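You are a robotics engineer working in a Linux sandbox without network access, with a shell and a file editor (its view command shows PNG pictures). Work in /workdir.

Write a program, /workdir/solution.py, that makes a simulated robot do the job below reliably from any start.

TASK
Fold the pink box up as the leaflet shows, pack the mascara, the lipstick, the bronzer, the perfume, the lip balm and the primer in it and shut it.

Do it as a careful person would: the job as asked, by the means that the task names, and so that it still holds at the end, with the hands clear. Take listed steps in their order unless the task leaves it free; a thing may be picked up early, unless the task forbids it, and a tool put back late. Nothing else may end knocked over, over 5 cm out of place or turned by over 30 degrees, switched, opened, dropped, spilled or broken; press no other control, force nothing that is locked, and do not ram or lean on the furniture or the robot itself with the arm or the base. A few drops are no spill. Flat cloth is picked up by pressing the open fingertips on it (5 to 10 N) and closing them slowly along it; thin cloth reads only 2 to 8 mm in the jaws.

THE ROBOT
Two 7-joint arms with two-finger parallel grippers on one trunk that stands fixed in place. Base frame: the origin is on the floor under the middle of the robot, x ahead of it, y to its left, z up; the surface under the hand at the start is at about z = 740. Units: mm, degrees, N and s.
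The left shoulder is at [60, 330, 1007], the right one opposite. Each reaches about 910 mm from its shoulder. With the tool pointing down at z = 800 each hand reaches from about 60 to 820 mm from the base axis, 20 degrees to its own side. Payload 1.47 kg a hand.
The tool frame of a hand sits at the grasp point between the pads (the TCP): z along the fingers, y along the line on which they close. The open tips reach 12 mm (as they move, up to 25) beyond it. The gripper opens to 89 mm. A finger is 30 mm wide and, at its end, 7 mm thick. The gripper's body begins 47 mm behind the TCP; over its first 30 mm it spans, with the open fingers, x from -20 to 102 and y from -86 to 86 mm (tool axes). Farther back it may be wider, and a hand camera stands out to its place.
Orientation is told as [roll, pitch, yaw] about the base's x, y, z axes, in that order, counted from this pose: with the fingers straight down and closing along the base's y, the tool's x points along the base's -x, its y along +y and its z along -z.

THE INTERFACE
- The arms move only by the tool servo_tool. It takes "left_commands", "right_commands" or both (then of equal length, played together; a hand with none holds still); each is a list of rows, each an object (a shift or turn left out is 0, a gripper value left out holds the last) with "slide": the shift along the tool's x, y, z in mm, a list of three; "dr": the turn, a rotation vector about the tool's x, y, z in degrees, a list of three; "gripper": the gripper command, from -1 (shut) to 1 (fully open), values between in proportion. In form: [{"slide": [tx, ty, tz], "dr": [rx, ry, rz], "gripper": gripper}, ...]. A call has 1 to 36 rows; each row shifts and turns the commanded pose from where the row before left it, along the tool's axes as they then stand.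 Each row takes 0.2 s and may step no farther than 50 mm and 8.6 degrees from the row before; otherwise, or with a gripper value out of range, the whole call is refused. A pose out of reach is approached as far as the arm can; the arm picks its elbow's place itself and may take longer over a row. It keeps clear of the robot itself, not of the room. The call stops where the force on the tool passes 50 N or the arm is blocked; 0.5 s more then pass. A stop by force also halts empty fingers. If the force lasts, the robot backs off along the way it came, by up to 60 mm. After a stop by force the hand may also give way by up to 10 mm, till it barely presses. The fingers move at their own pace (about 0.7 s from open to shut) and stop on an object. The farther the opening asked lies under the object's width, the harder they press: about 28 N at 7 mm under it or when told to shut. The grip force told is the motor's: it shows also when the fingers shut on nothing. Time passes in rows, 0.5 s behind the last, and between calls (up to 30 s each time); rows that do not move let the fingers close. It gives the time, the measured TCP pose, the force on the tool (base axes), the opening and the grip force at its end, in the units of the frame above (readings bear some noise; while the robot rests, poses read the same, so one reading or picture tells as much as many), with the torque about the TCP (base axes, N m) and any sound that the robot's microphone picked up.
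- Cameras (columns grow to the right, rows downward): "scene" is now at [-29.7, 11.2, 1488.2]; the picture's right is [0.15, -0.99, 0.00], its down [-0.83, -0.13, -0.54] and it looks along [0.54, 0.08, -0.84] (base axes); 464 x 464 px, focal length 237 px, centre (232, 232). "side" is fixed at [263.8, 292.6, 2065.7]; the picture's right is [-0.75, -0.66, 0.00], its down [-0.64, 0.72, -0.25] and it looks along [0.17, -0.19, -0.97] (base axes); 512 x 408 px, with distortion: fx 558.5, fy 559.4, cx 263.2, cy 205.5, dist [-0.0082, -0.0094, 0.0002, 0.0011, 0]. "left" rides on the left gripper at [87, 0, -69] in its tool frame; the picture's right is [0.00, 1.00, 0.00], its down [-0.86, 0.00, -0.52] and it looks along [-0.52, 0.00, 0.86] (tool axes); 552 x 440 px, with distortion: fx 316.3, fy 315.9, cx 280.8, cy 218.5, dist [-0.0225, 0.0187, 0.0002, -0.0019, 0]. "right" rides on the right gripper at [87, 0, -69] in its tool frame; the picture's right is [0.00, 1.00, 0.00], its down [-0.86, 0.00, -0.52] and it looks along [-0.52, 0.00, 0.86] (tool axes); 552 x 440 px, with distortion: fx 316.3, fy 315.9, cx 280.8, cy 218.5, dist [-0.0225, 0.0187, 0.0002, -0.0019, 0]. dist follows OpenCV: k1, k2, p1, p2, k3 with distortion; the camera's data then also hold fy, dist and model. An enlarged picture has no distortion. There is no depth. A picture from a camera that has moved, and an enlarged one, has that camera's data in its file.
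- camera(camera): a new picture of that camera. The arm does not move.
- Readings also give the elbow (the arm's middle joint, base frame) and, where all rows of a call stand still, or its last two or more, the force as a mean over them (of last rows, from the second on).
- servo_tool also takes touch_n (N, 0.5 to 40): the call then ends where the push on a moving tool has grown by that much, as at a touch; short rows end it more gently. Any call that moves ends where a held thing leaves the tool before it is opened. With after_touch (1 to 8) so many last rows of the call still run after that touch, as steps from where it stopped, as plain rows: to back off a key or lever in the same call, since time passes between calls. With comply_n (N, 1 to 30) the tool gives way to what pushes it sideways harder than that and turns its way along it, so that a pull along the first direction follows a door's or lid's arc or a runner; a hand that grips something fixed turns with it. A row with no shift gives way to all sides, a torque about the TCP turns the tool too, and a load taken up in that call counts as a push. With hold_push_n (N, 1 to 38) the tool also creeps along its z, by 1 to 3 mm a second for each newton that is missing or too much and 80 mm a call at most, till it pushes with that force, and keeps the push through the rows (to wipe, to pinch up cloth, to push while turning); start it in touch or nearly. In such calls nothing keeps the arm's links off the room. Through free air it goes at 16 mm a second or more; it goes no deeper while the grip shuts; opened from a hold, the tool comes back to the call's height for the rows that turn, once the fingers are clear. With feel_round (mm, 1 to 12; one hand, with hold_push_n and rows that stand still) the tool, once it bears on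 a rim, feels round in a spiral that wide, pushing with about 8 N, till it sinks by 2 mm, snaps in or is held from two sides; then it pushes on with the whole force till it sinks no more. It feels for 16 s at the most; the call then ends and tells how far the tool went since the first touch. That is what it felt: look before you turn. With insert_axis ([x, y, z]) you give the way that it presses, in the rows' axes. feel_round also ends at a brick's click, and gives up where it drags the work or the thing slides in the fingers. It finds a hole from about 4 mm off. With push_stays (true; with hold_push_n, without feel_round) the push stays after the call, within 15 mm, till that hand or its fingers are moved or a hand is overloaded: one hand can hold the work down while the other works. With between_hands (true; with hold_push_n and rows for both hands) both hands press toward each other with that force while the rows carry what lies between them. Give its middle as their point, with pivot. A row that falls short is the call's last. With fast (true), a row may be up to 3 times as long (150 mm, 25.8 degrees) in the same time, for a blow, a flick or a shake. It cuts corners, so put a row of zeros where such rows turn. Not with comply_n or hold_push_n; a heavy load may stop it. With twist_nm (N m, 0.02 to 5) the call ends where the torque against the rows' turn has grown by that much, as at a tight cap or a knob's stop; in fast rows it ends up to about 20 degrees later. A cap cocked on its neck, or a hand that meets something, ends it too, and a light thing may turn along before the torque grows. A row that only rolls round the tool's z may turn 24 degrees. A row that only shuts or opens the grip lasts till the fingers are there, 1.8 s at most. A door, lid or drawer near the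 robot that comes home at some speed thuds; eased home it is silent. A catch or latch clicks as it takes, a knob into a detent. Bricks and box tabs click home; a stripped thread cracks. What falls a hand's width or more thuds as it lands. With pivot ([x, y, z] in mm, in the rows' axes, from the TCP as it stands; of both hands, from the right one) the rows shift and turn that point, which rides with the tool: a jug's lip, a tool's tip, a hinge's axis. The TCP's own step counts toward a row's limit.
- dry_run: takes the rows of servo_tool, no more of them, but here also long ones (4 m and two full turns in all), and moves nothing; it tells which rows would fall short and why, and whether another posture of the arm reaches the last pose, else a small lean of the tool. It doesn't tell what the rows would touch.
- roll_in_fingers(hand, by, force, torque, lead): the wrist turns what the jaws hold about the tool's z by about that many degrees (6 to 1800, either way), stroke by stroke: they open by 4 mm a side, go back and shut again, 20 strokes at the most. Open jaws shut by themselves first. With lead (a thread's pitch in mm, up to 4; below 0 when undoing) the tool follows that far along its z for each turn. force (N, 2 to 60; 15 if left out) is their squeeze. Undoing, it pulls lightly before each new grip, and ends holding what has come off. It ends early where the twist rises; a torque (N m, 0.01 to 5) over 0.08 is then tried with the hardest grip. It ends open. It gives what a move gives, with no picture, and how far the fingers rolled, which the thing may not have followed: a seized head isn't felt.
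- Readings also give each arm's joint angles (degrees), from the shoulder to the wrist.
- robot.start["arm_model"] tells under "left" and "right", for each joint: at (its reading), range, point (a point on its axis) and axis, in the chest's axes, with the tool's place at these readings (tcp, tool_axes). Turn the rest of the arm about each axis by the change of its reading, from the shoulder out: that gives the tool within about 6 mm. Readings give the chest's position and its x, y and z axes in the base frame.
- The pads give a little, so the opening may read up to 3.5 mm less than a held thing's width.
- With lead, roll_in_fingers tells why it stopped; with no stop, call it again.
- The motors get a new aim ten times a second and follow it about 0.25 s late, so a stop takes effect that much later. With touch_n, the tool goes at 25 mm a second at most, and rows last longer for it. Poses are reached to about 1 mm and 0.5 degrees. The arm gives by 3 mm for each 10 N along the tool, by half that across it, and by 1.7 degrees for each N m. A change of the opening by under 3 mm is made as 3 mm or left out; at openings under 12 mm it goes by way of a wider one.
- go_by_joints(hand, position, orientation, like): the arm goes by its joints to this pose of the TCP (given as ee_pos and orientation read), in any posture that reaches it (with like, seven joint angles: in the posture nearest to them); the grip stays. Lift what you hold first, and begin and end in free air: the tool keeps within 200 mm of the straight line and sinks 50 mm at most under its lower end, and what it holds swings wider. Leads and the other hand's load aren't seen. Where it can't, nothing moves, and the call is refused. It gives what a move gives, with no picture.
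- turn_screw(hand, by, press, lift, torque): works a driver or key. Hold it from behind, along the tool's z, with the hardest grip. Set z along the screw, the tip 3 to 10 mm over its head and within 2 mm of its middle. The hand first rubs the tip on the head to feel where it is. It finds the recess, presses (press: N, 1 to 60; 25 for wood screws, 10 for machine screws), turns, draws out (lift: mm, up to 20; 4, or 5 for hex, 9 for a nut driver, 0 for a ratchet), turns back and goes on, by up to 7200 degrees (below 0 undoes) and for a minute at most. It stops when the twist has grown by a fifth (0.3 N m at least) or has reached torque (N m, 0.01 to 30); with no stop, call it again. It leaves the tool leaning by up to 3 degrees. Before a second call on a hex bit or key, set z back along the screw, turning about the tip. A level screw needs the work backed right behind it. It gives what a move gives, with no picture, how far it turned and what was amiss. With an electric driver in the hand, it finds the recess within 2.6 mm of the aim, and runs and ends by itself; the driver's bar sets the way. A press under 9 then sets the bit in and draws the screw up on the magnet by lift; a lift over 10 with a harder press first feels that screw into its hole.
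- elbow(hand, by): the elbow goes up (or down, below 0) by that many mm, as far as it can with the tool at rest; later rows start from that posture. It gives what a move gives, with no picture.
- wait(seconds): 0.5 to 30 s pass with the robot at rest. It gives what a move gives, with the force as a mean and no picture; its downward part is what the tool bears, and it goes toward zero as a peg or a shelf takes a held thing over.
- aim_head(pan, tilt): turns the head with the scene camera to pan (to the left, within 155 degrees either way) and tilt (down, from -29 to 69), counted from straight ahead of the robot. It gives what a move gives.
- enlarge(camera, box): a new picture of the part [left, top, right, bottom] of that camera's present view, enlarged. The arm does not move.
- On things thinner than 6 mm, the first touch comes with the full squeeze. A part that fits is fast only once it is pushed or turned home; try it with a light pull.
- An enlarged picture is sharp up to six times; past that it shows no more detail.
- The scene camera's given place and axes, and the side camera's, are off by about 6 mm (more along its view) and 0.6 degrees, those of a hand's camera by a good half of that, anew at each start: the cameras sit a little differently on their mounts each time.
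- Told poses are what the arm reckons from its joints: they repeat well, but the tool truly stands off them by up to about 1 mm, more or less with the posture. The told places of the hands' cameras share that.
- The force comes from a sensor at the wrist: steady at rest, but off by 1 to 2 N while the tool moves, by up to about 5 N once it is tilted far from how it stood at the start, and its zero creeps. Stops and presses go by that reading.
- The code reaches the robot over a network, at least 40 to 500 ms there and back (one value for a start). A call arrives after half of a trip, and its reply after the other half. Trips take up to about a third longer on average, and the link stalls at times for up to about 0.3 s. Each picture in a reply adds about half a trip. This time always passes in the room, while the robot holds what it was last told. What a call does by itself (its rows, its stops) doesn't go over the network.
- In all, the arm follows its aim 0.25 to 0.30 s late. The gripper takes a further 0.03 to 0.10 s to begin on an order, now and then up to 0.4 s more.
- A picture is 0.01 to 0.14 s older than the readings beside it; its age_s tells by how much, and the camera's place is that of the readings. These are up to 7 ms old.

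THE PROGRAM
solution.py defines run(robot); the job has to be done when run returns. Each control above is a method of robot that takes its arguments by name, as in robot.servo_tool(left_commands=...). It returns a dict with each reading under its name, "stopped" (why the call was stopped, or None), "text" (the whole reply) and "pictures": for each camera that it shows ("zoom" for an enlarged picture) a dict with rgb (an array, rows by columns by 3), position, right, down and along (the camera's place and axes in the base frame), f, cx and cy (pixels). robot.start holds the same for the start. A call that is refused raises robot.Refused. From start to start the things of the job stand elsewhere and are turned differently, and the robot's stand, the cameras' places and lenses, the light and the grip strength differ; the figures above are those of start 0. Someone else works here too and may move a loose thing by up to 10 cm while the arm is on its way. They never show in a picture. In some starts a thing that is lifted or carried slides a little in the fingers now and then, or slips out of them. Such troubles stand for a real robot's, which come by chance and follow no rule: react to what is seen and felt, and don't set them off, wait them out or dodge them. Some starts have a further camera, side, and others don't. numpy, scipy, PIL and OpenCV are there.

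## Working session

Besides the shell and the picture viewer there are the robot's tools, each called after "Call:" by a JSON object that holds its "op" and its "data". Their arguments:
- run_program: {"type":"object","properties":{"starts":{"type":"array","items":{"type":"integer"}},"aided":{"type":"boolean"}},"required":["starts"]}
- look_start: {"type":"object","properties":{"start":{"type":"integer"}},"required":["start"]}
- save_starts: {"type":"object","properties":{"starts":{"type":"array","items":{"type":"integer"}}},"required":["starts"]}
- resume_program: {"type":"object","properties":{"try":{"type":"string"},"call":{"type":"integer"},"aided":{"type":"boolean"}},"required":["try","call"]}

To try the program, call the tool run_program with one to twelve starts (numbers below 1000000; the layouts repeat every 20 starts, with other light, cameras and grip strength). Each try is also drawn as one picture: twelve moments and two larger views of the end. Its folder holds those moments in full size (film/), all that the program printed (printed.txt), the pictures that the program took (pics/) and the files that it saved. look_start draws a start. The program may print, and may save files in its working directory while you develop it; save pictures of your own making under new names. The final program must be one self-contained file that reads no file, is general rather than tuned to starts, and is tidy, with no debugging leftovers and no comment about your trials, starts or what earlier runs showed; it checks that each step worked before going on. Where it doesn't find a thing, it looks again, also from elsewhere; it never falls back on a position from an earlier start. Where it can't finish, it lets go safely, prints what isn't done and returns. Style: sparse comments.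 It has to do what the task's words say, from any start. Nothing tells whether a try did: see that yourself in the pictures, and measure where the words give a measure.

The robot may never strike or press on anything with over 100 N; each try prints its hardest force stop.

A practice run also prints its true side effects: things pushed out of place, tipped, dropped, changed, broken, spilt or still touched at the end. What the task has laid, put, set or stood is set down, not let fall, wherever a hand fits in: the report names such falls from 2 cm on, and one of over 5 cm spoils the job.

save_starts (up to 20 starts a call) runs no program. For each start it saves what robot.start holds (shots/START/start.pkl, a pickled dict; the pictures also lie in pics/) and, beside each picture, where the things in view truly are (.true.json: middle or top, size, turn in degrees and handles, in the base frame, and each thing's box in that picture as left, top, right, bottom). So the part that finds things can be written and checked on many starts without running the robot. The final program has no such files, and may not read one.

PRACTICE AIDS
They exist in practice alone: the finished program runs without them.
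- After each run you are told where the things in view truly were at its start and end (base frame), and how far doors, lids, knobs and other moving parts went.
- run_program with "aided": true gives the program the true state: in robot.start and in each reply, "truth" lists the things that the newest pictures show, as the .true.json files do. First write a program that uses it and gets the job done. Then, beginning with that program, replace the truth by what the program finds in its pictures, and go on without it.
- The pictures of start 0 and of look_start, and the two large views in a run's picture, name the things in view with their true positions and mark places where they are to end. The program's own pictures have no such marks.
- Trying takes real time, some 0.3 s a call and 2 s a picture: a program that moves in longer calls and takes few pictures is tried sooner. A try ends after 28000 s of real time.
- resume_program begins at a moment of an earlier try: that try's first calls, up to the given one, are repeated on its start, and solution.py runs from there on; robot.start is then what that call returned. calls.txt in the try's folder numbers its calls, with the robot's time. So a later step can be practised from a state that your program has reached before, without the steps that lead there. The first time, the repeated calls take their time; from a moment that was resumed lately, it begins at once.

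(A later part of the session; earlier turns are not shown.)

Call:
{"op": "run_program", "data": {"starts": [5010,5111,5213,5314,5415,5516,5617,5718,5800,5905,6008,6112], "aided": false}}

```text
start 5010: the program ran to its end; ended at 894 s after 441 calls; force stops 0; side effects: none; picture: runs/082_start5010/film.png
truly, at the start (base frame, mm): pink box middle [473.0, 173.0, 741.0], turned -100.0 degrees; mascara middle [419.0, -107.0, 757.0], turned -2.0 degrees; pink box inside top [475.0, 173.0, 743.0], turned -100.0 degrees; lipstick middle [409.0, -30.0, 758.0], turned -2.0 degrees; bronzer middle [390.0, -196.0, 757.0], turned -2.0 degrees; perfume middle [503.0, -33.0, 761.0], turned -2.0 degrees; lip balm middle [512.0, -132.0, 758.0], turned -2.0 degrees; primer middle [486.0, -201.0, 760.0], turned -2.0 degrees; pink box front wall middle [381.0, 189.0, 741.0], turned to -0.0 degrees (shut 90.0, open 0.0); pink box wall top middle [357.0, 193.0, 741.0], turned to -0.0 degrees (shut 90.0, open 0.0); pink box right side middle [453.0, 52.0, 741.0], turned to 0.0 degrees (shut 90.0, open 0.0); pink box right front ear middle [359.0, 68.0, 741.0], turned to -0.0 degrees (shut 90.0, open 0.0); pink box inner wall middle [333.0, 197.0, 741.0], turned to 0.0 degrees (shut 90.0, open 0.0); pink box back wall middle [565.0, 157.0, 741.0], turned to -0.0 degrees (shut 90.0, open 0.0); small work board middle [448.0, -120.0, 744.0], turned -2.0 degrees; pink box right back ear middle [544.0, 36.0, 741.0], turned to 0.0 degrees (shut 90.0, open 0.0)
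truly, at the end (base frame, mm): pink box middle [395.0, 218.0, 741.0], turned -90.0 degrees; mascara middle [432.0, 259.0, 752.0], turned 90.0 degrees; pink box inside top [397.0, 219.0, 743.0], turned -90.0 degrees; lipstick middle [431.0, 169.0, 753.0], turned 90.0 degrees; bronzer middle [376.0, 282.0, 752.0], turned 39.0 degrees; perfume middle [378.0, 236.0, 756.0], turned 1.0 degrees; lip balm middle [379.0, 193.0, 753.0], turned 39.0 degrees; primer middle [378.0, 154.0, 755.0], turned 38.0 degrees; pink box right lid wing middle [400.0, 122.0, 769.0], turned to 90.1 degrees (shut 90.0, open 0.0); pink box right side middle [396.0, 117.0, 763.0], turned to 89.9 degrees (shut 90.0, open 0.0); pink box left lid wing middle [399.0, 316.0, 769.0], turned to 90.1 degrees (shut 90.0, open 0.0); pink box left side middle [394.0, 320.0, 763.0], turned to 89.1 degrees (shut 90.0, open 0.0); pink box right back ear middle [464.0, 142.0, 763.0], turned to 89.3 degrees (shut 90.0, open 0.0); pink box left back ear middle [463.0, 296.0, 763.0], turned to 89.3 degrees (shut 90.0, open 0.0); pink box right front ear middle [327.0, 144.0, 763.0], turned to 89.5 degrees (shut 90.0, open 0.0); pink box left front ear middle [326.0, 293.0, 763.0], turned to 89.5 degrees (shut 90.0, open 0.0)
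truly, parts that move: pink box front wall turns from 90 (shut) to 0 (open) degrees: -0 at the start, -0 to 90.7 on the way, 89.3 at the end; pink box wall top turns from 90 (shut) to 0 (open) degrees: -0 at the start, -0 to 89.5 on the way, 89.4 at the end; pink box right side turns from 90 (shut) to 0 (open) degrees: 0 at the start, 0 to 140.5 on the way, 89.9 at the end; pink box right front ear turns from 90 (shut) to 0 (open) degrees: -0 at the start, -11.4 to 172 on the way, 89.5 at the end; pink box inner wall turns from 90 (shut) to 0 (open) degrees: 0 at the start, -1.4 to 110.8 on the way, 89.6 at the end; pink box back wall turns from 90 (shut) to 0 (open) degrees: -0 at the start, -0.1 to 90.6 on the way, 87 at the end; pink box right back ear turns from 90 (shut) to 0 (open) degrees: 0 at the start, -11.4 to 172 on the way, 89.3 at the end; pink box lid turns from 90 (shut) to 0 (open) degrees: 0 at the start, 0 to 92.5 on the way, 92.5 at the end
The box is folded, packed and shut.

start 5111: the program ran to its end; ended at 905 s after 444 calls; force stops 0; side effects: none; picture: runs/082_start5111/film.png
truly, at the start (base frame, mm): pink box middle [528.0, 175.0, 741.0], turned -104.0 degrees; mascara middle [557.0, -89.0, 757.0], turned -109.0 degrees; pink box inside top [529.0, 174.0, 743.0], turned -104.0 degrees; lipstick middle [633.0, -103.0, 758.0], turned -109.0 degrees; bronzer middle [481.0, -35.0, 757.0], turned -109.0 degrees; perfume middle [602.0, -192.0, 761.0], turned -109.0 degrees; lip balm middle [506.0, -171.0, 758.0], turned -109.0 degrees; primer middle [447.0, -125.0, 760.0], turned -109.0 degrees; pink box right front ear middle [406.0, 78.0, 741.0], turned to -0.0 degrees (shut 90.0, open 0.0); pink box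 right side middle [499.0, 55.0, 741.0], turned to 0.0 degrees (shut 90.0, open 0.0); pink box front wall middle [437.0, 197.0, 741.0], turned to -0.0 degrees (shut 90.0, open 0.0); pink box wall top middle [413.0, 203.0, 741.0], turned to -0.0 degrees (shut 90.0, open 0.0); pink box inner wall middle [389.0, 208.0, 741.0], turned to 0.0 degrees (shut 90.0, open 0.0); small work board middle [536.0, -113.0, 744.0], turned -109.0 degrees; pink box right back ear middle [589.0, 34.0, 741.0], turned to 0.0 degrees (shut 90.0, open 0.0); pink box back wall middle [618.0, 153.0, 741.0], turned to -0.0 degrees (shut 90.0, open 0.0)
truly, at the end (base frame, mm): pink box middle [418.0, 219.0, 741.0], turned -90.0 degrees; mascara middle [456.0, 260.0, 752.0], turned -90.0 degrees; pink box inside top [420.0, 219.0, 743.0], turned -90.0 degrees; lipstick middle [455.0, 168.0, 753.0], turned -90.0 degrees; bronzer middle [402.0, 283.0, 752.0], turned -69.0 degrees; perfume middle [402.0, 237.0, 756.0], turned 0.0 degrees; lip balm middle [402.0, 192.0, 753.0], turned -69.0 degrees; primer middle [402.0, 152.0, 755.0], turned -70.0 degrees; pink box right lid wing middle [422.0, 122.0, 768.0], turned to 90.8 degrees (shut 90.0, open 0.0); pink box right side middle [418.0, 117.0, 763.0], turned to 90.3 degrees (shut 90.0, open 0.0); pink box left lid wing middle [423.0, 316.0, 768.0], turned to 90.1 degrees (shut 90.0, open 0.0); pink box left side middle [419.0, 321.0, 763.0], turned to 89.2 degrees (shut 90.0, open 0.0); pink box right back ear middle [486.0, 141.0, 763.0], turned to 89.4 degrees (shut 90.0, open 0.0); pink box left back ear middle [487.0, 296.0, 763.0], turned to 89.3 degrees (shut 90.0, open 0.0); pink box left front ear middle [350.0, 294.0, 763.0], turned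 to 89.5 degrees (shut 90.0, open 0.0); small work board middle [536.0, -113.0, 744.0], turned -109.0 degrees
truly, parts that move: pink box right front ear turns from 90 (shut) to 0 (open) degrees: -0 at the start, -15.8 to 172 on the way, 89.5 at the end; pink box right side turns from 90 (shut) to 0 (open) degrees: 0 at the start, 0 to 142.5 on the way, 90.3 at the end; pink box front wall turns from 90 (shut) to 0 (open) degrees: -0 at the start, -0 to 90.7 on the way, 89.3 at the end; pink box wall top turns from 90 (shut) to 0 (open) degrees: -0 at the start, -4.7 to 89.6 on the way, 89.5 at the end; pink box inner wall turns from 90 (shut) to 0 (open) degrees: 0 at the start, -5.9 to 110.9 on the way, 89.5 at the end; pink box right back ear turns from 90 (shut) to 0 (open) degrees: 0 at the start, -15.7 to 172 on the way, 89.4 at the end; pink box back wall turns from 90 (shut) to 0 (open) degrees: -0 at the start, -0.1 to 90.6 on the way, 87.1 at the end; pink box left back ear turns from 90 (shut) to 0 (open) degrees: 0 at the start, -10.4 to 172 on the way, 89.3 at the end
The box is folded, packed and shut.

start 5213: the program ran to its end; ended at 782 s after 442 calls; force stops 0; side effects: none; picture: runs/082_start5213/film.png
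truly, at the start (base frame, mm): pink box middle [443.0, 120.0, 741.0], turned -92.0 degrees; mascara middle [431.0, -206.0, 757.0], turned 152.0 degrees; pink box inside top [444.0, 120.0, 743.0], turned -92.0 degrees; lipstick middle [406.0, -279.0, 758.0], turned 152.0 degrees; bronzer middle [497.0, -139.0, 757.0], turned 152.0 degrees; perfume middle [323.0, -234.0, 761.0], turned 152.0 degrees; lip balm middle [359.0, -142.0, 758.0], turned 152.0 degrees; primer middle [413.0, -92.0, 760.0], turned 152.0 degrees; pink box right side middle [437.0, -3.0, 741.0], turned to 0.0 degrees (shut 90.0, open 0.0); pink box back wall middle [536.0, 116.0, 741.0], turned to -0.0 degrees (shut 90.0, open 0.0); pink box right back ear middle [530.0, -6.0, 741.0], turned to 0.0 degrees (shut 90.0, open 0.0); small work board middle [411.0, -181.0, 744.0], turned 152.0 degrees; pink box front wall middle [349.0, 124.0, 741.0], turned to -0.0 degrees (shut 90.0, open 0.0); pink box right front ear middle [342.0, 1.0, 741.0], turned to -0.0 degrees (shut 90.0, open 0.0); pink box wall top middle [325.0, 125.0, 741.0], turned to -0.0 degrees (shut 90.0, open 0.0); pink box inner wall middle [300.0, 126.0, 741.0], turned to 0.0 degrees (shut 90.0, open 0.0)
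truly, at the end (base frame, mm): pink box middle [397.0, 217.0, 741.0], turned -90.0 degrees; mascara middle [435.0, 256.0, 752.0], turned -90.0 degrees; pink box inside top [399.0, 217.0, 743.0], turned -90.0 degrees; lipstick middle [432.0, 166.0, 753.0], turned -90.0 degrees; bronzer middle [381.0, 282.0, 752.0], turned -169.0 degrees; perfume middle [378.0, 234.0, 756.0], turned 180.0 degrees; lip balm middle [379.0, 190.0, 753.0], turned -169.0 degrees; primer middle [381.0, 150.0, 755.0], turned -168.0 degrees; pink box right lid wing middle [401.0, 120.0, 768.0], turned to 88.5 degrees (shut 90.0, open 0.0); pink box right side middle [397.0, 116.0, 763.0], turned to 90.0 degrees (shut 90.0, open 0.0); pink box left lid wing middle [401.0, 315.0, 768.0], turned to 88.8 degrees (shut 90.0, open 0.0); pink box left side middle [397.0, 319.0, 763.0], turned to 89.1 degrees (shut 90.0, open 0.0); pink box right front ear middle [329.0, 143.0, 763.0], turned to 89.5 degrees (shut 90.0, open 0.0); pink box left back ear middle [465.0, 295.0, 763.0], turned to 89.3 degrees (shut 90.0, open 0.0); pink box left front ear middle [329.0, 292.0, 763.0], turned to 89.5 degrees (shut 90.0, open 0.0); pink box lid middle [404.0, 217.0, 785.0], turned to 92.9 degrees (shut 90.0, open 0.0)
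truly, parts that move: pink box right side turns from 90 (shut) to 0 (open) degrees: 0 at the start, 0 to 141.6 on the way, 90 at the end; pink box back wall turns from 90 (shut) to 0 (open) degrees: -0 at the start, -0.1 to 90.6 on the way, 87 at the end; pink box right back ear turns from 90 (shut) to 0 (open) degrees: 0 at the start, -13.7 to 172 on the way, 89.3 at the end; pink box front wall turns from 90 (shut) to 0 (open) degrees: -0 at the start, -0 to 90.7 on the way, 89.3 at the end; pink box right front ear turns from 90 (shut) to 0 (open) degrees: -0 at the start, -13.7 to 172 on the way, 89.5 at the end; pink box wall top turns from 90 (shut) to 0 (open) degrees: -0 at the start, -0 to 89.6 on the way, 89.5 at the end; pink box inner wall turns from 90 (shut) to 0 (open) degrees: 0 at the start, -1.5 to 110.7 on the way, 89.5 at the end; pink box lid turns from 90 (shut) to 0 (open) degrees: 0 at the start, 0 to 92.9 on the way, 92.9 at the end
The box is folded, packed and shut.

start 5314: the program ran to its end; ended at 726 s after 434 calls; force stops 0; side effects: none; picture: runs/082_start5314/film.png
truly, at the start (base frame, mm): pink box middle [494.0, 153.0, 741.0], turned -64.0 degrees; mascara middle [546.0, -103.0, 757.0], turned -77.0 degrees; pink box inside top [495.0, 153.0, 743.0], turned -64.0 degrees; lipstick middle [617.0, -74.0, 758.0], turned -77.0 degrees; bronzer middle [452.0, -97.0, 757.0], turned -77.0 degrees; perfume middle [638.0, -166.0, 761.0], turned -77.0 degrees; lip balm middle [545.0, -199.0, 758.0], turned -77.0 degrees; primer middle [472.0, -191.0, 760.0], turned -77.0 degrees; pink box front wall middle [410.0, 112.0, 741.0], turned to -0.0 degrees (shut 90.0, open 0.0); pink box left front ear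 middle [354.0, 222.0, 741.0], turned to -0.0 degrees (shut 90.0, open 0.0); pink box left side middle [440.0, 263.0, 741.0], turned to 0.0 degrees (shut 90.0, open 0.0); pink box wall top middle [387.0, 101.0, 741.0], turned to -0.0 degrees (shut 90.0, open 0.0); pink box inner wall middle [365.0, 90.0, 741.0], turned to 0.0 degrees (shut 90.0, open 0.0); pink box back wall middle [578.0, 193.0, 741.0], turned to -0.0 degrees (shut 90.0, open 0.0); pink box left back ear middle [523.0, 304.0, 741.0], turned to 0.0 degrees (shut 90.0, open 0.0); pink box right front ear middle [461.0, 0.0, 741.0], turned to -0.0 degrees (shut 90.0, open 0.0)
truly, at the end (base frame, mm): pink box middle [393.0, 217.0, 741.0], turned -89.0 degrees; mascara middle [428.0, 257.0, 752.0], turned -89.0 degrees; pink box inside top [395.0, 217.0, 743.0], turned -89.0 degrees; lipstick middle [430.0, 167.0, 753.0], turned -89.0 degrees; bronzer middle [372.0, 272.0, 752.0], turned -37.0 degrees; perfume middle [376.0, 225.0, 756.0], turned 1.0 degrees; lip balm middle [375.0, 185.0, 753.0], turned -37.0 degrees; pink box right lid wing middle [399.0, 120.0, 769.0], turned to 88.7 degrees (shut 90.0, open 0.0); pink box right side middle [394.0, 116.0, 763.0], turned to 90.2 degrees (shut 90.0, open 0.0); pink box left lid wing middle [397.0, 314.0, 769.0], turned to 88.7 degrees (shut 90.0, open 0.0); pink box left side middle [392.0, 319.0, 763.0], turned to 89.2 degrees (shut 90.0, open 0.0); pink box right back ear middle [463.0, 141.0, 763.0], turned to 89.3 degrees (shut 90.0, open 0.0); pink box left back ear middle [461.0, 295.0, 763.0], turned to 89.3 degrees (shut 90.0, open 0.0); pink box right front ear middle [326.0, 142.0, 763.0], turned to 89.5 degrees (shut 90.0, open 0.0);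 pink box left front ear middle [324.0, 291.0, 763.0], turned to 89.5 degrees (shut 90.0, open 0.0); pink box lid middle [401.0, 217.0, 785.0], turned to 92.8 degrees (shut 90.0, open 0.0)
truly, parts that move: pink box front wall turns from 90 (shut) to 0 (open) degrees: -0 at the start, -0 to 90.7 on the way, 89.3 at the end; pink box left front ear turns from 90 (shut) to 0 (open) degrees: -0 at the start, -11.4 to 172 on the way, 89.5 at the end; pink box left side turns from 90 (shut) to 0 (open) degrees: 0 at the start, 0 to 140.5 on the way, 89.2 at the end; pink box wall top turns from 90 (shut) to 0 (open) degrees: -0 at the start, -3.6 to 91.1 on the way, 91 at the end; pink box inner wall turns from 90 (shut) to 0 (open) degrees: 0 at the start, -4.7 to 110.6 on the way, 88.1 at the end; pink box back wall turns from 90 (shut) to 0 (open) degrees: -0 at the start, -0.1 to 90.6 on the way, 87 at the end; pink box left back ear turns from 90 (shut) to 0 (open) degrees: 0 at the start, -11.4 to 172 on the way, 89.3 at the end; pink box right front ear turns from 90 (shut) to 0 (open) degrees: -0 at the start, -10.7 to 172 on the way, 89.5 at the end
The box is folded, packed and shut.

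start 5415: the program ran to its end; ended at 827 s after 438 calls; force stops 0; side effects: none; picture: runs/082_start5415/film.png
truly, at the start (base frame, mm): pink box middle [480.0, 175.0, 741.0], turned -87.0 degrees; mascara middle [510.0, -114.0, 757.0], turned -175.0 degrees; pink box inside top [481.0, 175.0, 743.0], turned -87.0 degrees; lipstick middle [529.0, -189.0, 758.0], turned -175.0 degrees; bronzer middle [528.0, -22.0, 757.0], turned -175.0 degrees; perfume middle [435.0, -197.0, 761.0], turned -175.0 degrees; lip balm middle [414.0, -100.0, 758.0], turned -175.0 degrees; primer middle [432.0, -29.0, 760.0], turned -175.0 degrees; small work board middle [479.0, -105.0, 744.0], turned -175.0 degrees; pink box right front ear middle [390.0, 48.0, 741.0], turned to -0.0 degrees (shut 90.0, open 0.0); pink box front wall middle [386.0, 171.0, 741.0], turned to -0.0 degrees (shut 90.0, open 0.0); pink box wall top middle [362.0, 170.0, 741.0], turned to -0.0 degrees (shut 90.0, open 0.0); pink box inner wall middle [337.0, 169.0, 741.0], turned to -0.0 degrees (shut 90.0, open 0.0); pink box right side middle [485.0, 52.0, 741.0], turned to 0.0 degrees (shut 90.0, open 0.0); pink box left front ear middle [379.0, 294.0, 741.0], turned to -0.0 degrees (shut 90.0, open 0.0); pink box right back ear middle [578.0, 57.0, 741.0], turned to 0.0 degrees (shut 90.0, open 0.0)
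truly, at the end (base frame, mm): pink box middle [395.0, 218.0, 741.0], turned -90.0 degrees; mascara middle [433.0, 255.0, 752.0], turned -90.0 degrees; pink box inside top [397.0, 218.0, 743.0], turned -90.0 degrees; lipstick middle [433.0, 166.0, 753.0], turned -90.0 degrees; bronzer middle [378.0, 281.0, 752.0], turned -135.0 degrees; perfume middle [378.0, 232.0, 756.0], turned 180.0 degrees; lip balm middle [378.0, 191.0, 753.0], turned -135.0 degrees; primer middle [377.0, 151.0, 755.0], turned -135.0 degrees; pink box right lid wing middle [399.0, 121.0, 768.0], turned to 90.2 degrees (shut 90.0, open 0.0); pink box right side middle [395.0, 116.0, 763.0], turned to 90.0 degrees (shut 90.0, open 0.0); pink box left lid wing middle [399.0, 315.0, 768.0], turned to 89.8 degrees (shut 90.0, open 0.0); pink box left side middle [395.0, 320.0, 763.0], turned to 89.1 degrees (shut 90.0, open 0.0); pink box right back ear middle [463.0, 140.0, 763.0], turned to 89.3 degrees (shut 90.0, open 0.0); pink box left back ear middle [464.0, 295.0, 763.0], turned to 89.3 degrees (shut 90.0, open 0.0); pink box right front ear middle [326.0, 143.0, 763.0], turned to 89.5 degrees (shut 90.0, open 0.0); small work board middle [479.0, -105.0, 744.0], turned -175.0 degrees
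truly, parts that move: pink box right front ear turns from 90 (shut) to 0 (open) degrees: -0 at the start, -12 to 172 on the way, 89.5 at the end; pink box front wall turns from 90 (shut) to 0 (open) degrees: -0 at the start, -0 to 90.7 on the way, 89.3 at the end; pink box wall top turns from 90 (shut) to 0 (open) degrees: -0 at the start, -4.4 to 90.5 on the way, 90.4 at the end; pink box inner wall turns from 90 (shut) to 0 (open) degrees: -0 at the start, -5.7 to 110.9 on the way, 88.7 at the end; pink box right side turns from 90 (shut) to 0 (open) degrees: 0 at the start, 0 to 140.8 on the way, 90 at the end; pink box left front ear turns from 90 (shut) to 0 (open) degrees: -0 at the start, -10.9 to 172 on the way, 89.5 at the end; pink box right back ear turns from 90 (shut) to 0 (open) degrees: 0 at the start, -12 to 172 on the way, 89.3 at the end; pink box back wall turns from 90 (shut) to 0 (open) degrees: -0 at the start, -0.1 to 90.6 on the way, 87 at the end
The box is folded, packed and shut.

start 5516: the program ran to its end; ended at 753 s after 439 calls; force stops 0; side effects: none; picture: runs/082_start5516/film.png
truly, at the start (base frame, mm): pink box middle [431.0, 193.0, 741.0], turned -101.0 degrees; mascara middle [529.0, -129.0, 757.0], turned 172.0 degrees; pink box inside top [432.0, 193.0, 743.0], turned -101.0 degrees; lipstick middle [530.0, -206.0, 758.0], turned 172.0 degrees; bronzer middle [568.0, -44.0, 757.0], turned 172.0 degrees; perfume middle [437.0, -192.0, 761.0], turned 172.0 degrees; lip balm middle [439.0, -94.0, 758.0], turned 172.0 degrees; primer middle [473.0, -28.0, 760.0], turned 172.0 degrees; pink box right side middle [407.0, 72.0, 741.0], turned to 0.0 degrees (shut 90.0, open 0.0); pink box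 back wall middle [522.0, 175.0, 741.0], turned to -0.0 degrees (shut 90.0, open 0.0); pink box right back ear middle [498.0, 55.0, 741.0], turned to 0.0 degrees (shut 90.0, open 0.0); small work board middle [501.0, -113.0, 744.0], turned 172.0 degrees; pink box front wall middle [339.0, 211.0, 741.0], turned to -0.0 degrees (shut 90.0, open 0.0); pink box right front ear middle [314.0, 91.0, 741.0], turned to -0.0 degrees (shut 90.0, open 0.0); pink box wall top middle [315.0, 216.0, 741.0], turned to -0.0 degrees (shut 90.0, open 0.0); pink box lid middle [609.0, 158.0, 741.0], turned to -0.0 degrees (shut 90.0, open 0.0)
truly, at the end (base frame, mm): pink box middle [398.0, 220.0, 741.0], turned -90.0 degrees; mascara middle [437.0, 258.0, 752.0], turned -90.0 degrees; pink box inside top [399.0, 220.0, 743.0], turned -90.0 degrees; lipstick middle [436.0, 169.0, 753.0], turned -90.0 degrees; bronzer middle [379.0, 284.0, 752.0], turned -148.0 degrees; perfume middle [381.0, 237.0, 756.0], turned -180.0 degrees; lip balm middle [380.0, 195.0, 753.0], turned -148.0 degrees; primer middle [380.0, 155.0, 755.0], turned -148.0 degrees; pink box right lid wing middle [402.0, 123.0, 769.0], turned to 88.7 degrees (shut 90.0, open 0.0); pink box right side middle [398.0, 119.0, 763.0], turned to 90.1 degrees (shut 90.0, open 0.0); pink box left lid wing middle [401.0, 318.0, 769.0], turned to 88.7 degrees (shut 90.0, open 0.0); pink box left side middle [397.0, 322.0, 763.0], turned to 89.0 degrees (shut 90.0, open 0.0); pink box right back ear middle [466.0, 144.0, 763.0], turned to 89.3 degrees (shut 90.0, open 0.0); pink box left back ear middle [466.0, 298.0, 763.0], turned to 89.3 degrees (shut 90.0, open 0.0); pink box right front ear middle [330.0, 146.0, 763.0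], turned to 89.5 degrees (shut 90.0, open 0.0); pink box left front ear middle [329.0, 295.0, 763.0], turned to 89.5 degrees (shut 90.0, open 0.0)
truly, parts that move: pink box right side turns from 90 (shut) to 0 (open) degrees: 0 at the start, 0 to 140.9 on the way, 90.1 at the end; pink box back wall turns from 90 (shut) to 0 (open) degrees: -0 at the start, -0.1 to 90.6 on the way, 87 at the end; pink box right back ear turns from 90 (shut) to 0 (open) degrees: 0 at the start, -12.2 to 172 on the way, 89.3 at the end; pink box front wall turns from 90 (shut) to 0 (open) degrees: -0 at the start, -0 to 90.6 on the way, 89.3 at the end; pink box right front ear turns from 90 (shut) to 0 (open) degrees: -0 at the start, -12.2 to 172 on the way, 89.5 at the end; pink box wall top turns from 90 (shut) to 0 (open) degrees: -0 at the start, -0 to 89.4 on the way, 89.3 at the end; pink box lid turns from 90 (shut) to 0 (open) degrees: -0 at the start, -0 to 92.3 on the way, 92.3 at the end; pink box left back ear turns from 90 (shut) to 0 (open) degrees: 0 at the start, -11.7 to 172 on the way, 89.3 at the end
The box is folded, packed and shut.

start 5617: the program ran to its end; ended at 737 s after 443 calls; force stops 0; side effects: none; picture: runs/082_start5617/film.png
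truly, at the start (base frame, mm): pink box middle [495.0, 188.0, 741.0], turned -106.0 degrees; mascara middle [480.0, -98.0, 757.0], turned -108.0 degrees; pink box inside top [497.0, 188.0, 743.0], turned -106.0 degrees; lipstick middle [556.0, -110.0, 758.0], turned -108.0 degrees; bronzer middle [402.0, -45.0, 757.0], turned -108.0 degrees; perfume middle [526.0, -200.0, 761.0], turned -108.0 degrees; lip balm middle [430.0, -180.0, 758.0], turned -108.0 degrees; primer middle [371.0, -136.0, 760.0], turned -108.0 degrees; small work board middle [459.0, -123.0, 744.0], turned -108.0 degrees; pink box front wall middle [405.0, 213.0, 741.0], turned to -0.0 degrees (shut 90.0, open 0.0); pink box wall top middle [381.0, 220.0, 741.0], turned to -0.0 degrees (shut 90.0, open 0.0); pink box inner wall middle [358.0, 226.0, 741.0], turned to 0.0 degrees (shut 90.0, open 0.0); pink box right front ear middle [371.0, 95.0, 741.0], turned to -0.0 degrees (shut 90.0, open 0.0); pink box right side middle [462.0, 70.0, 741.0], turned to 0.0 degrees (shut 90.0, open 0.0); pink box left front ear middle [436.0, 332.0, 741.0], turned to -0.0 degrees (shut 90.0, open 0.0); pink box left side middle [528.0, 307.0, 741.0], turned to 0.0 degrees (shut 90.0, open 0.0)
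truly, at the end (base frame, mm): pink box middle [396.0, 221.0, 741.0], turned -90.0 degrees; mascara middle [433.0, 260.0, 752.0], turned -90.0 degrees; pink box inside top [397.0, 221.0, 743.0], turned -90.0 degrees; lipstick middle [434.0, 170.0, 753.0], turned -90.0 degrees; bronzer middle [380.0, 285.0, 752.0], turned -66.0 degrees; lip balm middle [381.0, 194.0, 753.0], turned -67.0 degrees; primer middle [379.0, 154.0, 755.0], turned -67.0 degrees; pink box right lid wing middle [400.0, 123.0, 768.0], turned to 88.5 degrees (shut 90.0, open 0.0); pink box left lid wing middle [400.0, 318.0, 768.0], turned to 88.3 degrees (shut 90.0, open 0.0); pink box left side middle [395.0, 322.0, 763.0], turned to 89.2 degrees (shut 90.0, open 0.0); pink box right side middle [396.0, 119.0, 763.0], turned to 90.0 degrees (shut 90.0, open 0.0); pink box left back ear middle [464.0, 298.0, 763.0], turned to 89.3 degrees (shut 90.0, open 0.0); pink box right back ear middle [464.0, 144.0, 763.0], turned to 89.3 degrees (shut 90.0, open 0.0); pink box left front ear middle [327.0, 295.0, 763.0], turned to 89.5 degrees (shut 90.0, open 0.0); pink box right front ear middle [327.0, 146.0, 763.0], turned to 89.5 degrees (shut 90.0, open 0.0); small work board middle [459.0, -123.0, 744.0], turned -108.0 degrees
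truly, parts that move: pink box front wall turns from 90 (shut) to 0 (open) degrees: -0 at the start, -0 to 90.6 on the way, 89.3 at the end; pink box wall top turns from 90 (shut) to 0 (open) degrees: -0 at the start, -0 to 91.4 on the way, 91.3 at the end; pink box inner wall turns from 90 (shut) to 0 (open) degrees: 0 at the start, -1.5 to 110.8 on the way, 87.8 at the end; pink box right front ear turns from 90 (shut) to 0 (open) degrees: -0 at the start, -13.3 to 172 on the way, 89.5 at the end; pink box right side turns from 90 (shut) to 0 (open) degrees: 0 at the start, 0 to 141.5 on the way, 90 at the end; pink box left front ear turns from 90 (shut) to 0 (open) degrees: -0 at the start, -10.4 to 172 on the way, 89.5 at the end; pink box left side turns from 90 (shut) to 0 (open) degrees: 0 at the start, 0 to 140 on the way, 89.2 at the end; pink box back wall turns from 90 (shut) to 0 (open) degrees: -0 at the start, -0.1 to 90.6 on the way, 87.1 at the end
The box is folded, packed and shut.

start 5718: the program ran to its end; ended at 832 s after 473 calls; force stops 0; side effects: none; picture: runs/082_start5718/film.png
truly, at the start (base frame, mm): pink box middle [549.0, 173.0, 741.0], turned -109.0 degrees; mascara middle [568.0, -104.0, 757.0], turned -108.0 degrees; pink box inside top [550.0, 172.0, 743.0], turned -109.0 degrees; lipstick middle [644.0, -116.0, 758.0], turned -108.0 degrees; bronzer middle [490.0, -52.0, 757.0], turned -108.0 degrees; perfume middle [615.0, -205.0, 761.0], turned -108.0 degrees; lip balm middle [518.0, -187.0, 758.0], turned -108.0 degrees; primer middle [459.0, -143.0, 760.0], turned -108.0 degrees; small work board middle [547.0, -129.0, 744.0], turned -108.0 degrees; pink box right front ear middle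 [419.0, 87.0, 741.0], turned to -0.0 degrees (shut 90.0, open 0.0); pink box inner wall middle [414.0, 219.0, 741.0], turned to 0.0 degrees (shut 90.0, open 0.0); pink box wall top middle [437.0, 211.0, 741.0], turned to -0.0 degrees (shut 90.0, open 0.0); pink box front wall middle [461.0, 203.0, 741.0], turned to -0.0 degrees (shut 90.0, open 0.0); pink box right side middle [509.0, 56.0, 741.0], turned to 0.0 degrees (shut 90.0, open 0.0); pink box right back ear middle [596.0, 26.0, 741.0], turned to 0.0 degrees (shut 90.0, open 0.0); pink box right lid wing middle [686.0, 6.0, 741.0], turned to 0.0 degrees (shut 90.0, open 0.0)
truly, at the end (base frame, mm): pink box middle [439.0, 221.0, 741.0], turned -90.0 degrees; mascara middle [476.0, 259.0, 752.0], turned -90.0 degrees; pink box inside top [441.0, 221.0, 743.0], turned -90.0 degrees; lipstick middle [476.0, 168.0, 753.0], turned -90.0 degrees; bronzer middle [422.0, 285.0, 752.0], turned -68.0 degrees; perfume middle [422.0, 237.0, 756.0], turned 0.0 degrees; lip balm middle [422.0, 195.0, 753.0], turned -68.0 degrees; primer middle [421.0, 155.0, 755.0], turned -68.0 degrees; pink box right lid wing middle [444.0, 124.0, 768.0], turned to 89.5 degrees (shut 90.0, open 0.0); pink box left lid wing middle [444.0, 319.0, 768.0], turned to 88.0 degrees (shut 90.0, open 0.0); pink box right side middle [439.0, 120.0, 763.0], turned to 90.3 degrees (shut 90.0, open 0.0); pink box left side middle [440.0, 323.0, 763.0], turned to 89.1 degrees (shut 90.0, open 0.0); pink box right back ear middle [508.0, 144.0, 763.0], turned to 89.4 degrees (shut 90.0, open 0.0); pink box left back ear middle [508.0, 298.0, 763.0], turned to 89.3 degrees (shut 90.0, open 0.0); pink box left front ear middle [371.0, 296.0, 763.0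], turned to 89.5 degrees (shut 90.0, open 0.0); pink box right front ear middle [371.0, 147.0, 763.0], turned to 89.5 degrees (shut 90.0, open 0.0)
truly, parts that move: pink box right front ear turns from 90 (shut) to 0 (open) degrees: -0 at the start, -12.1 to 172 on the way, 89.5 at the end; pink box inner wall turns from 90 (shut) to 0 (open) degrees: 0 at the start, -4.3 to 110 on the way, 88.6 at the end; pink box wall top turns from 90 (shut) to 0 (open) degrees: -0 at the start, -3.2 to 90.6 on the way, 90.5 at the end; pink box front wall turns from 90 (shut) to 0 (open) degrees: -0 at the start, -0 to 90.7 on the way, 89.3 at the end; pink box right side turns from 90 (shut) to 0 (open) degrees: 0 at the start, 0 to 140.8 on the way, 90.3 at the end; pink box right back ear turns from 90 (shut) to 0 (open) degrees: 0 at the start, -12.1 to 172 on the way, 89.4 at the end; pink box right lid wing turns from 90 (shut) to 0 (open) degrees: 0 at the start, 0 to 172 on the way, 89.5 at the end; pink box back wall turns from 90 (shut) to 0 (open) degrees: -0 at the start, -0.1 to 90.6 on the way, 87 at the end
The box is folded, packed and shut.

start 5800: the program ran to its end; ended at 864 s after 444 calls; force stops 0; side effects: none; picture: runs/082_start5800/film.png
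truly, at the start (base frame, mm): pink box middle [429.0, 180.0, 741.0], turned -91.0 degrees; mascara middle [505.0, -78.0, 757.0], turned -105.0 degrees; pink box inside top [431.0, 180.0, 743.0], turned -91.0 degrees; lipstick middle [582.0, -86.0, 758.0], turned -105.0 degrees; bronzer middle [425.0, -30.0, 757.0], turned -105.0 degrees; perfume middle [558.0, -177.0, 761.0], turned -105.0 degrees; lip balm middle [460.0, -163.0, 758.0], turned -105.0 degrees; primer middle [399.0, -122.0, 760.0], turned -105.0 degrees; pink box back wall middle [523.0, 179.0, 741.0], turned to -0.0 degrees (shut 90.0, open 0.0); pink box right side middle [428.0, 57.0, 741.0], turned to 0.0 degrees (shut 90.0, open 0.0); pink box front wall middle [336.0, 181.0, 741.0], turned to -0.0 degrees (shut 90.0, open 0.0); pink box wall top middle [311.0, 181.0, 741.0], turned to -0.0 degrees (shut 90.0, open 0.0); pink box right back ear middle [521.0, 56.0, 741.0], turned to 0.0 degrees (shut 90.0, open 0.0); pink box right front ear middle [333.0, 58.0, 741.0], turned to 0.0 degrees (shut 90.0, open 0.0); pink box left side middle [431.0, 303.0, 741.0], turned to 0.0 degrees (shut 90.0, open 0.0); pink box inner wall middle [287.0, 182.0, 741.0], turned to -0.0 degrees (shut 90.0, open 0.0)
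truly, at the end (base frame, mm): pink box middle [396.0, 218.0, 741.0], turned -89.0 degrees; mascara middle [432.0, 259.0, 752.0], turned -89.0 degrees; pink box inside top [397.0, 218.0, 743.0], turned -89.0 degrees; lipstick middle [433.0, 167.0, 753.0], turned -89.0 degrees; bronzer middle [376.0, 279.0, 752.0], turned -64.0 degrees; perfume middle [379.0, 232.0, 756.0], turned 1.0 degrees; lip balm middle [378.0, 190.0, 753.0], turned -64.0 degrees; primer middle [379.0, 150.0, 755.0], turned -64.0 degrees; pink box right lid wing middle [401.0, 121.0, 769.0], turned to 89.0 degrees (shut 90.0, open 0.0); pink box left lid wing middle [398.0, 316.0, 769.0], turned to 89.5 degrees (shut 90.0, open 0.0); pink box right side middle [397.0, 117.0, 763.0], turned to 90.2 degrees (shut 90.0, open 0.0); pink box left side middle [394.0, 320.0, 763.0], turned to 89.0 degrees (shut 90.0, open 0.0); pink box left back ear middle [463.0, 297.0, 763.0], turned to 89.3 degrees (shut 90.0, open 0.0); pink box right back ear middle [465.0, 142.0, 763.0], turned to 89.3 degrees (shut 90.0, open 0.0); pink box right front ear middle [328.0, 143.0, 763.0], turned to 89.5 degrees (shut 90.0, open 0.0); pink box left front ear middle [326.0, 292.0, 763.0], turned to 89.5 degrees (shut 90.0, open 0.0)
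truly, parts that move: pink box back wall turns from 90 (shut) to 0 (open) degrees: -0 at the start, -0.1 to 90.6 on the way, 87 at the end; pink box right side turns from 90 (shut) to 0 (open) degrees: 0 at the start, 0 to 141.1 on the way, 90.2 at the end; pink box front wall turns from 90 (shut) to 0 (open) degrees: -0 at the start, -0 to 90.6 on the way, 89.3 at the end; pink box wall top turns from 90 (shut) to 0 (open) degrees: -0 at the start, -0 to 87.3 on the way, 87.2 at the end; pink box right back ear turns from 90 (shut) to 0 (open) degrees: 0 at the start, -12.5 to 172 on the way, 89.3 at the end; pink box right front ear turns from 90 (shut) to 0 (open) degrees: 0 at the start, -12.5 to 172 on the way, 89.5 at the end; pink box left side turns from 90 (shut) to 0 (open) degrees: 0 at the start, 0 to 140.5 on the way, 89 at the end; pink box inner wall turns from 90 (shut) to 0 (open) degrees: -0 at the start, -1.5 to 110.7 on the way, 91.9 at the end
The box is folded, packed and shut.

start 5905: the program ran to its end; ended at 730 s after 366 calls; force stops 0; side effects: none; picture: runs/082_start5905/film.png
truly, at the start (base frame, mm): pink box middle [494.0, 175.0, 741.0], turned -73.0 degrees; mascara middle [503.0, -167.0, 757.0], turned 124.0 degrees; pink box inside top [496.0, 175.0, 743.0], turned -73.0 degrees; lipstick middle [447.0, -220.0, 758.0], turned 124.0 degrees; bronzer middle [592.0, -138.0, 757.0], turned 124.0 degrees; perfume middle [394.0, -142.0, 761.0], turned 124.0 degrees; lip balm middle [468.0, -77.0, 758.0], turned 124.0 degrees; primer middle [539.0, -57.0, 760.0], turned 124.0 degrees; small work board middle [496.0, -135.0, 744.0], turned 124.0 degrees; pink box inner wall middle [358.0, 132.0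, 741.0], turned to 0.0 degrees (shut 90.0, open 0.0); pink box wall top middle [381.0, 139.0, 741.0], turned to -0.0 degrees (shut 90.0, open 0.0); pink box front wall middle [405.0, 147.0, 741.0], turned to -0.0 degrees (shut 90.0, open 0.0); pink box right front ear middle [440.0, 29.0, 741.0], turned to -0.0 degrees (shut 90.0, open 0.0); pink box left front ear middle [366.0, 264.0, 741.0], turned to -0.0 degrees (shut 90.0, open 0.0); pink box right side middle [531.0, 57.0, 741.0], turned to 0.0 degrees (shut 90.0, open 0.0); pink box left side middle [457.0, 292.0, 741.0], turned to 0.0 degrees (shut 90.0, open 0.0)
truly, at the end (base frame, mm): pink box middle [394.0, 219.0, 741.0], turned -89.0 degrees; mascara middle [542.0, -139.0, 757.0], turned 120.0 degrees; pink box inside top [396.0, 219.0, 743.0], turned -89.0 degrees; lipstick middle [447.0, -220.0, 758.0], turned 124.0 degrees; bronzer middle [592.0, -138.0, 757.0], turned 124.0 degrees; perfume middle [394.0, -142.0, 761.0], turned 124.0 degrees; lip balm middle [468.0, -77.0, 758.0], turned 124.0 degrees; primer middle [539.0, -57.0, 760.0], turned 124.0 degrees; small work board middle [496.0, -135.0, 744.0], turned 124.0 degrees; pink box left side middle [392.0, 320.0, 763.0], turned to 89.3 degrees (shut 90.0, open 0.0); pink box left back ear middle [461.0, 297.0, 763.0], turned to 90.0 degrees (shut 90.0, open 0.0); pink box left lid wing middle [547.0, 318.0, 819.0], turned to 90.6 degrees (shut 90.0, open 0.0); pink box left front ear middle [324.0, 292.0, 763.0], turned to 89.5 degrees (shut 90.0, open 0.0); pink box wall top middle [325.0, 217.0, 784.0], turned to 91.7 degrees (shut 90.0, open 0.0); pink box inner wall middle [329.0, 218.0, 763.0], turned to 87.4 degrees (shut 90.0,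 open 0.0); pink box front wall middle [322.0, 217.0, 763.0], turned to 89.3 degrees (shut 90.0, open 0.0)
truly, parts that move: pink box inner wall turns from 90 (shut) to 0 (open) degrees: 0 at the start, -1.4 to 111.4 on the way, 87.4 at the end; pink box wall top turns from 90 (shut) to 0 (open) degrees: -0 at the start, -0 to 91.8 on the way, 91.7 at the end; pink box front wall turns from 90 (shut) to 0 (open) degrees: -0 at the start, -0 to 90.7 on the way, 89.3 at the end; pink box right front ear turns from 90 (shut) to 0 (open) degrees: -0 at the start, -11.5 to 172 on the way, 89.5 at the end; pink box left front ear turns from 90 (shut) to 0 (open) degrees: -0 at the start, -11.2 to 172 on the way, 89.5 at the end; pink box right side turns from 90 (shut) to 0 (open) degrees: 0 at the start, 0 to 140.6 on the way, 89.8 at the end; pink box left side turns from 90 (shut) to 0 (open) degrees: 0 at the start, 0 to 140.4 on the way, 89.3 at the end; pink box back wall turns from 90 (shut) to 0 (open) degrees: -0 at the start, -0.1 to 88 on the way, 34.9 at the end
Not done, as the right hand met something on its way: packing the mascara, packing the lipstick, packing the bronzer, packing the perfume, packing the lip balm, packing the primer, checking the contents, shutting the lid.

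start 6008: the program ran to its end; ended at 944 s after 506 calls; force stops 0; side effects: none; picture: runs/082_start6008/film.png
truly, at the start (base frame, mm): pink box middle [489.0, 184.0, 741.0], turned -75.0 degrees; mascara middle [470.0, -104.0, 757.0], turned -98.0 degrees; pink box inside top [491.0, 185.0, 743.0], turned -75.0 degrees; lipstick middle [547.0, -104.0, 758.0], turned -98.0 degrees; bronzer middle [385.0, -65.0, 757.0], turned -98.0 degrees; perfume middle [533.0, -197.0, 761.0], turned -98.0 degrees; lip balm middle [434.0, -194.0, 758.0], turned -98.0 degrees; primer middle [369.0, -160.0, 760.0], turned -98.0 degrees; small work board middle [454.0, -132.0, 744.0], turned -98.0 degrees; pink box front wall middle [399.0, 160.0, 741.0], turned to -0.0 degrees (shut 90.0, open 0.0); pink box wall top middle [375.0, 154.0, 741.0], turned to -0.0 degrees (shut 90.0, open 0.0); pink box inner wall middle [351.0, 148.0, 741.0], turned to 0.0 degrees (shut 90.0, open 0.0); pink box left front ear middle [365.0, 279.0, 741.0], turned to -0.0 degrees (shut 90.0, open 0.0); pink box left side middle [457.0, 303.0, 741.0], turned to 0.0 degrees (shut 90.0, open 0.0); pink box right front ear middle [428.0, 41.0, 741.0], turned to -0.0 degrees (shut 90.0, open 0.0); pink box right side middle [521.0, 65.0, 741.0], turned to 0.0 degrees (shut 90.0, open 0.0)
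truly, at the end (base frame, mm): pink box middle [396.0, 216.0, 741.0], turned -90.0 degrees; mascara middle [435.0, 257.0, 752.0], turned -90.0 degrees; pink box inside top [398.0, 216.0, 743.0], turned -90.0 degrees; lipstick middle [433.0, 166.0, 753.0], turned -90.0 degrees; bronzer middle [377.0, 282.0, 752.0], turned -59.0 degrees; perfume middle [379.0, 234.0, 756.0], turned 0.0 degrees; primer middle [378.0, 151.0, 755.0], turned -50.0 degrees; pink box right lid wing middle [401.0, 119.0, 768.0], turned to 90.5 degrees (shut 90.0, open 0.0); pink box right side middle [397.0, 115.0, 763.0], turned to 90.1 degrees (shut 90.0, open 0.0); pink box left lid wing middle [400.0, 313.0, 768.0], turned to 89.9 degrees (shut 90.0, open 0.0); pink box left side middle [396.0, 318.0, 763.0], turned to 89.1 degrees (shut 90.0, open 0.0); pink box right back ear middle [465.0, 139.0, 763.0], turned to 89.3 degrees (shut 90.0, open 0.0); pink box left back ear middle [465.0, 294.0, 763.0], turned to 89.3 degrees (shut 90.0, open 0.0); pink box right front ear middle [328.0, 142.0, 763.0], turned to 89.5 degrees (shut 90.0, open 0.0); pink box left front ear middle [328.0, 291.0, 763.0], turned to 89.5 degrees (shut 90.0, open 0.0); small work board middle [454.0, -132.0, 744.0], turned -98.0 degrees
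truly, parts that move: pink box front wall turns from 90 (shut) to 0 (open) degrees: -0 at the start, -0 to 90.7 on the way, 89.3 at the end; pink box wall top turns from 90 (shut) to 0 (open) degrees: -0 at the start, -0 to 89.8 on the way, 89.7 at the end; pink box inner wall turns from 90 (shut) to 0 (open) degrees: 0 at the start, -1.5 to 110.9 on the way, 89.3 at the end; pink box left front ear turns from 90 (shut) to 0 (open) degrees: -0 at the start, -9.8 to 172 on the way, 89.5 at the end; pink box left side turns from 90 (shut) to 0 (open) degrees: 0 at the start, 0 to 139.8 on the way, 89.1 at the end; pink box right front ear turns from 90 (shut) to 0 (open) degrees: -0 at the start, -14.2 to 172 on the way, 89.5 at the end; pink box right side turns from 90 (shut) to 0 (open) degrees: 0 at the start, 0 to 141.9 on the way, 90.1 at the end; pink box back wall turns from 90 (shut) to 0 (open) degrees: -0 at the start, -0.1 to 90.6 on the way, 87 at the end
The box is folded, packed and shut.

start 6112: the program ran to its end; ended at 901 s after 421 calls; force stops 0; side effects: none; picture: runs/082_start6112/film.png
truly, at the start (base frame, mm): pink box middle [556.0, 193.0, 741.0], turned -89.0 degrees; mascara middle [578.0, -122.0, 757.0], turned -149.0 degrees; pink box inside top [558.0, 193.0, 743.0], turned -89.0 degrees; lipstick middle [627.0, -181.0, 758.0], turned -149.0 degrees; bronzer middle [555.0, -31.0, 757.0], turned -149.0 degrees; perfume middle [546.0, -229.0, 761.0], turned -149.0 degrees; lip balm middle [486.0, -151.0, 758.0], turned -149.0 degrees; primer middle [471.0, -78.0, 760.0], turned -149.0 degrees; pink box right front ear middle [463.0, 69.0, 741.0], turned to -0.0 degrees (shut 90.0, open 0.0); pink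 box wall top middle [438.0, 192.0, 741.0], turned to -0.0 degrees (shut 90.0, open 0.0); pink box front wall middle [463.0, 192.0, 741.0], turned to -0.0 degrees (shut 90.0, open 0.0); pink box inner wall middle [414.0, 191.0, 741.0], turned to 0.0 degrees (shut 90.0, open 0.0); pink box right side middle [558.0, 70.0, 741.0], turned to 0.0 degrees (shut 90.0, open 0.0); small work board middle [546.0, -127.0, 744.0], turned -149.0 degrees; pink box left front ear middle [459.0, 315.0, 741.0], turned to -0.0 degrees (shut 90.0, open 0.0); pink box right back ear middle [651.0, 72.0, 741.0], turned to 0.0 degrees (shut 90.0, open 0.0)
truly, at the end (base frame, mm): pink box middle [449.0, 215.0, 741.0], turned -89.0 degrees; mascara middle [486.0, 256.0, 752.0], turned -89.0 degrees; pink box inside top [450.0, 215.0, 743.0], turned -89.0 degrees; lipstick middle [488.0, 166.0, 753.0], turned -90.0 degrees; bronzer middle [430.0, 280.0, 752.0], turned -109.0 degrees; perfume middle [431.0, 232.0, 756.0], turned 1.0 degrees; lip balm middle [433.0, 189.0, 753.0], turned -108.0 degrees; primer middle [430.0, 144.0, 755.0], turned -109.0 degrees; pink box left lid wing middle [451.0, 312.0, 768.0], turned to 90.7 degrees (shut 90.0, open 0.0); pink box right lid wing middle [455.0, 118.0, 768.0], turned to 90.4 degrees (shut 90.0, open 0.0); pink box left side middle [447.0, 317.0, 763.0], turned to 89.1 degrees (shut 90.0, open 0.0); pink box right side middle [451.0, 113.0, 763.0], turned to 89.1 degrees (shut 90.0, open 0.0); pink box right back ear middle [519.0, 139.0, 763.0], turned to 89.3 degrees (shut 90.0, open 0.0); pink box left back ear middle [516.0, 293.0, 763.0], turned to 89.3 degrees (shut 90.0, open 0.0); pink box left front ear middle [379.0, 288.0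, 763.0], turned to 89.5 degrees (shut 90.0, open 0.0); pink box right front ear middle [382.0, 139.0, 763.0], turned to 89.5 degrees (shut 90.0, open 0.0)
truly, parts that move: pink box right front ear turns from 90 (shut) to 0 (open) degrees: -0 at the start, -10.3 to 172 on the way, 89.5 at the end; pink box wall top turns from 90 (shut) to 0 (open) degrees: -0 at the start, -3.1 to 90.3 on the way, 90.2 at the end; pink box front wall turns from 90 (shut) to 0 (open) degrees: -0 at the start, -0 to 90.7 on the way, 89.3 at the end; pink box inner wall turns from 90 (shut) to 0 (open) degrees: 0 at the start, -2.9 to 111.7 on the way, 88.9 at the end; pink box right side turns from 90 (shut) to 0 (open) degrees: 0 at the start, 0 to 139.9 on the way, 89.1 at the end; pink box left front ear turns from 90 (shut) to 0 (open) degrees: -0 at the start, -10.1 to 172 on the way, 89.5 at the end; pink box right back ear turns from 90 (shut) to 0 (open) degrees: 0 at the start, -10.2 to 172 on the way, 89.3 at the end; pink box back wall turns from 90 (shut) to 0 (open) degrees: -0 at the start, -0.1 to 90.6 on the way, 87.1 at the end
The box is folded, packed and shut.
```

```bash
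cd /workdir && md5sum solution.py final_v3.py && cat runs/082_start5905/printed.txt && tail -25 runs/082_start5905/calls.txt | cut -c1-400 && ls runs/082_start5905/pics | tail -12
```

```text
c95bddcf166de2034a53d1221616a7b3  solution.py
c95bddcf166de2034a53d1221616a7b3  final_v3.py
Not done, as the right hand met something on its way: packing the mascara, packing the lipstick, packing the bronzer, packing the perfume, packing the lip balm, packing the primer, checking the contents, shutting the lid.
342 676.4 s servo_tool
343 678.9 s go_by_joints
344 680.8 s servo_tool
345 681.2 s camera
346 687.5 s servo_tool
347 688.8 s servo_tool
348 690.7 s servo_tool
349 693.0 s servo_tool
350 695.5 s servo_tool
351 702.2 s servo_tool
352 702.5 s enlarge
353 703.0 s camera
354 703.5 s camera
355 705.7 s servo_tool
356 709.0 s go_by_joints
357 710.8 s servo_tool
358 711.1 s camera
359 713.5 s servo_tool
360 716.1 s go_by_joints
361 718.0 s servo_tool
362 718.4 s camera
363 725.0 s servo_tool
364 726.3 s servo_tool
365 728.2 s servo_tool
366 730.3 s servo_tool
394_right.json
394_right.png
401_zoom.json
401_zoom.png
402_left.json
402_left.png
403_right.json
403_right.png
407_right.json
407_right.png
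412_right.json
412_right.png
```

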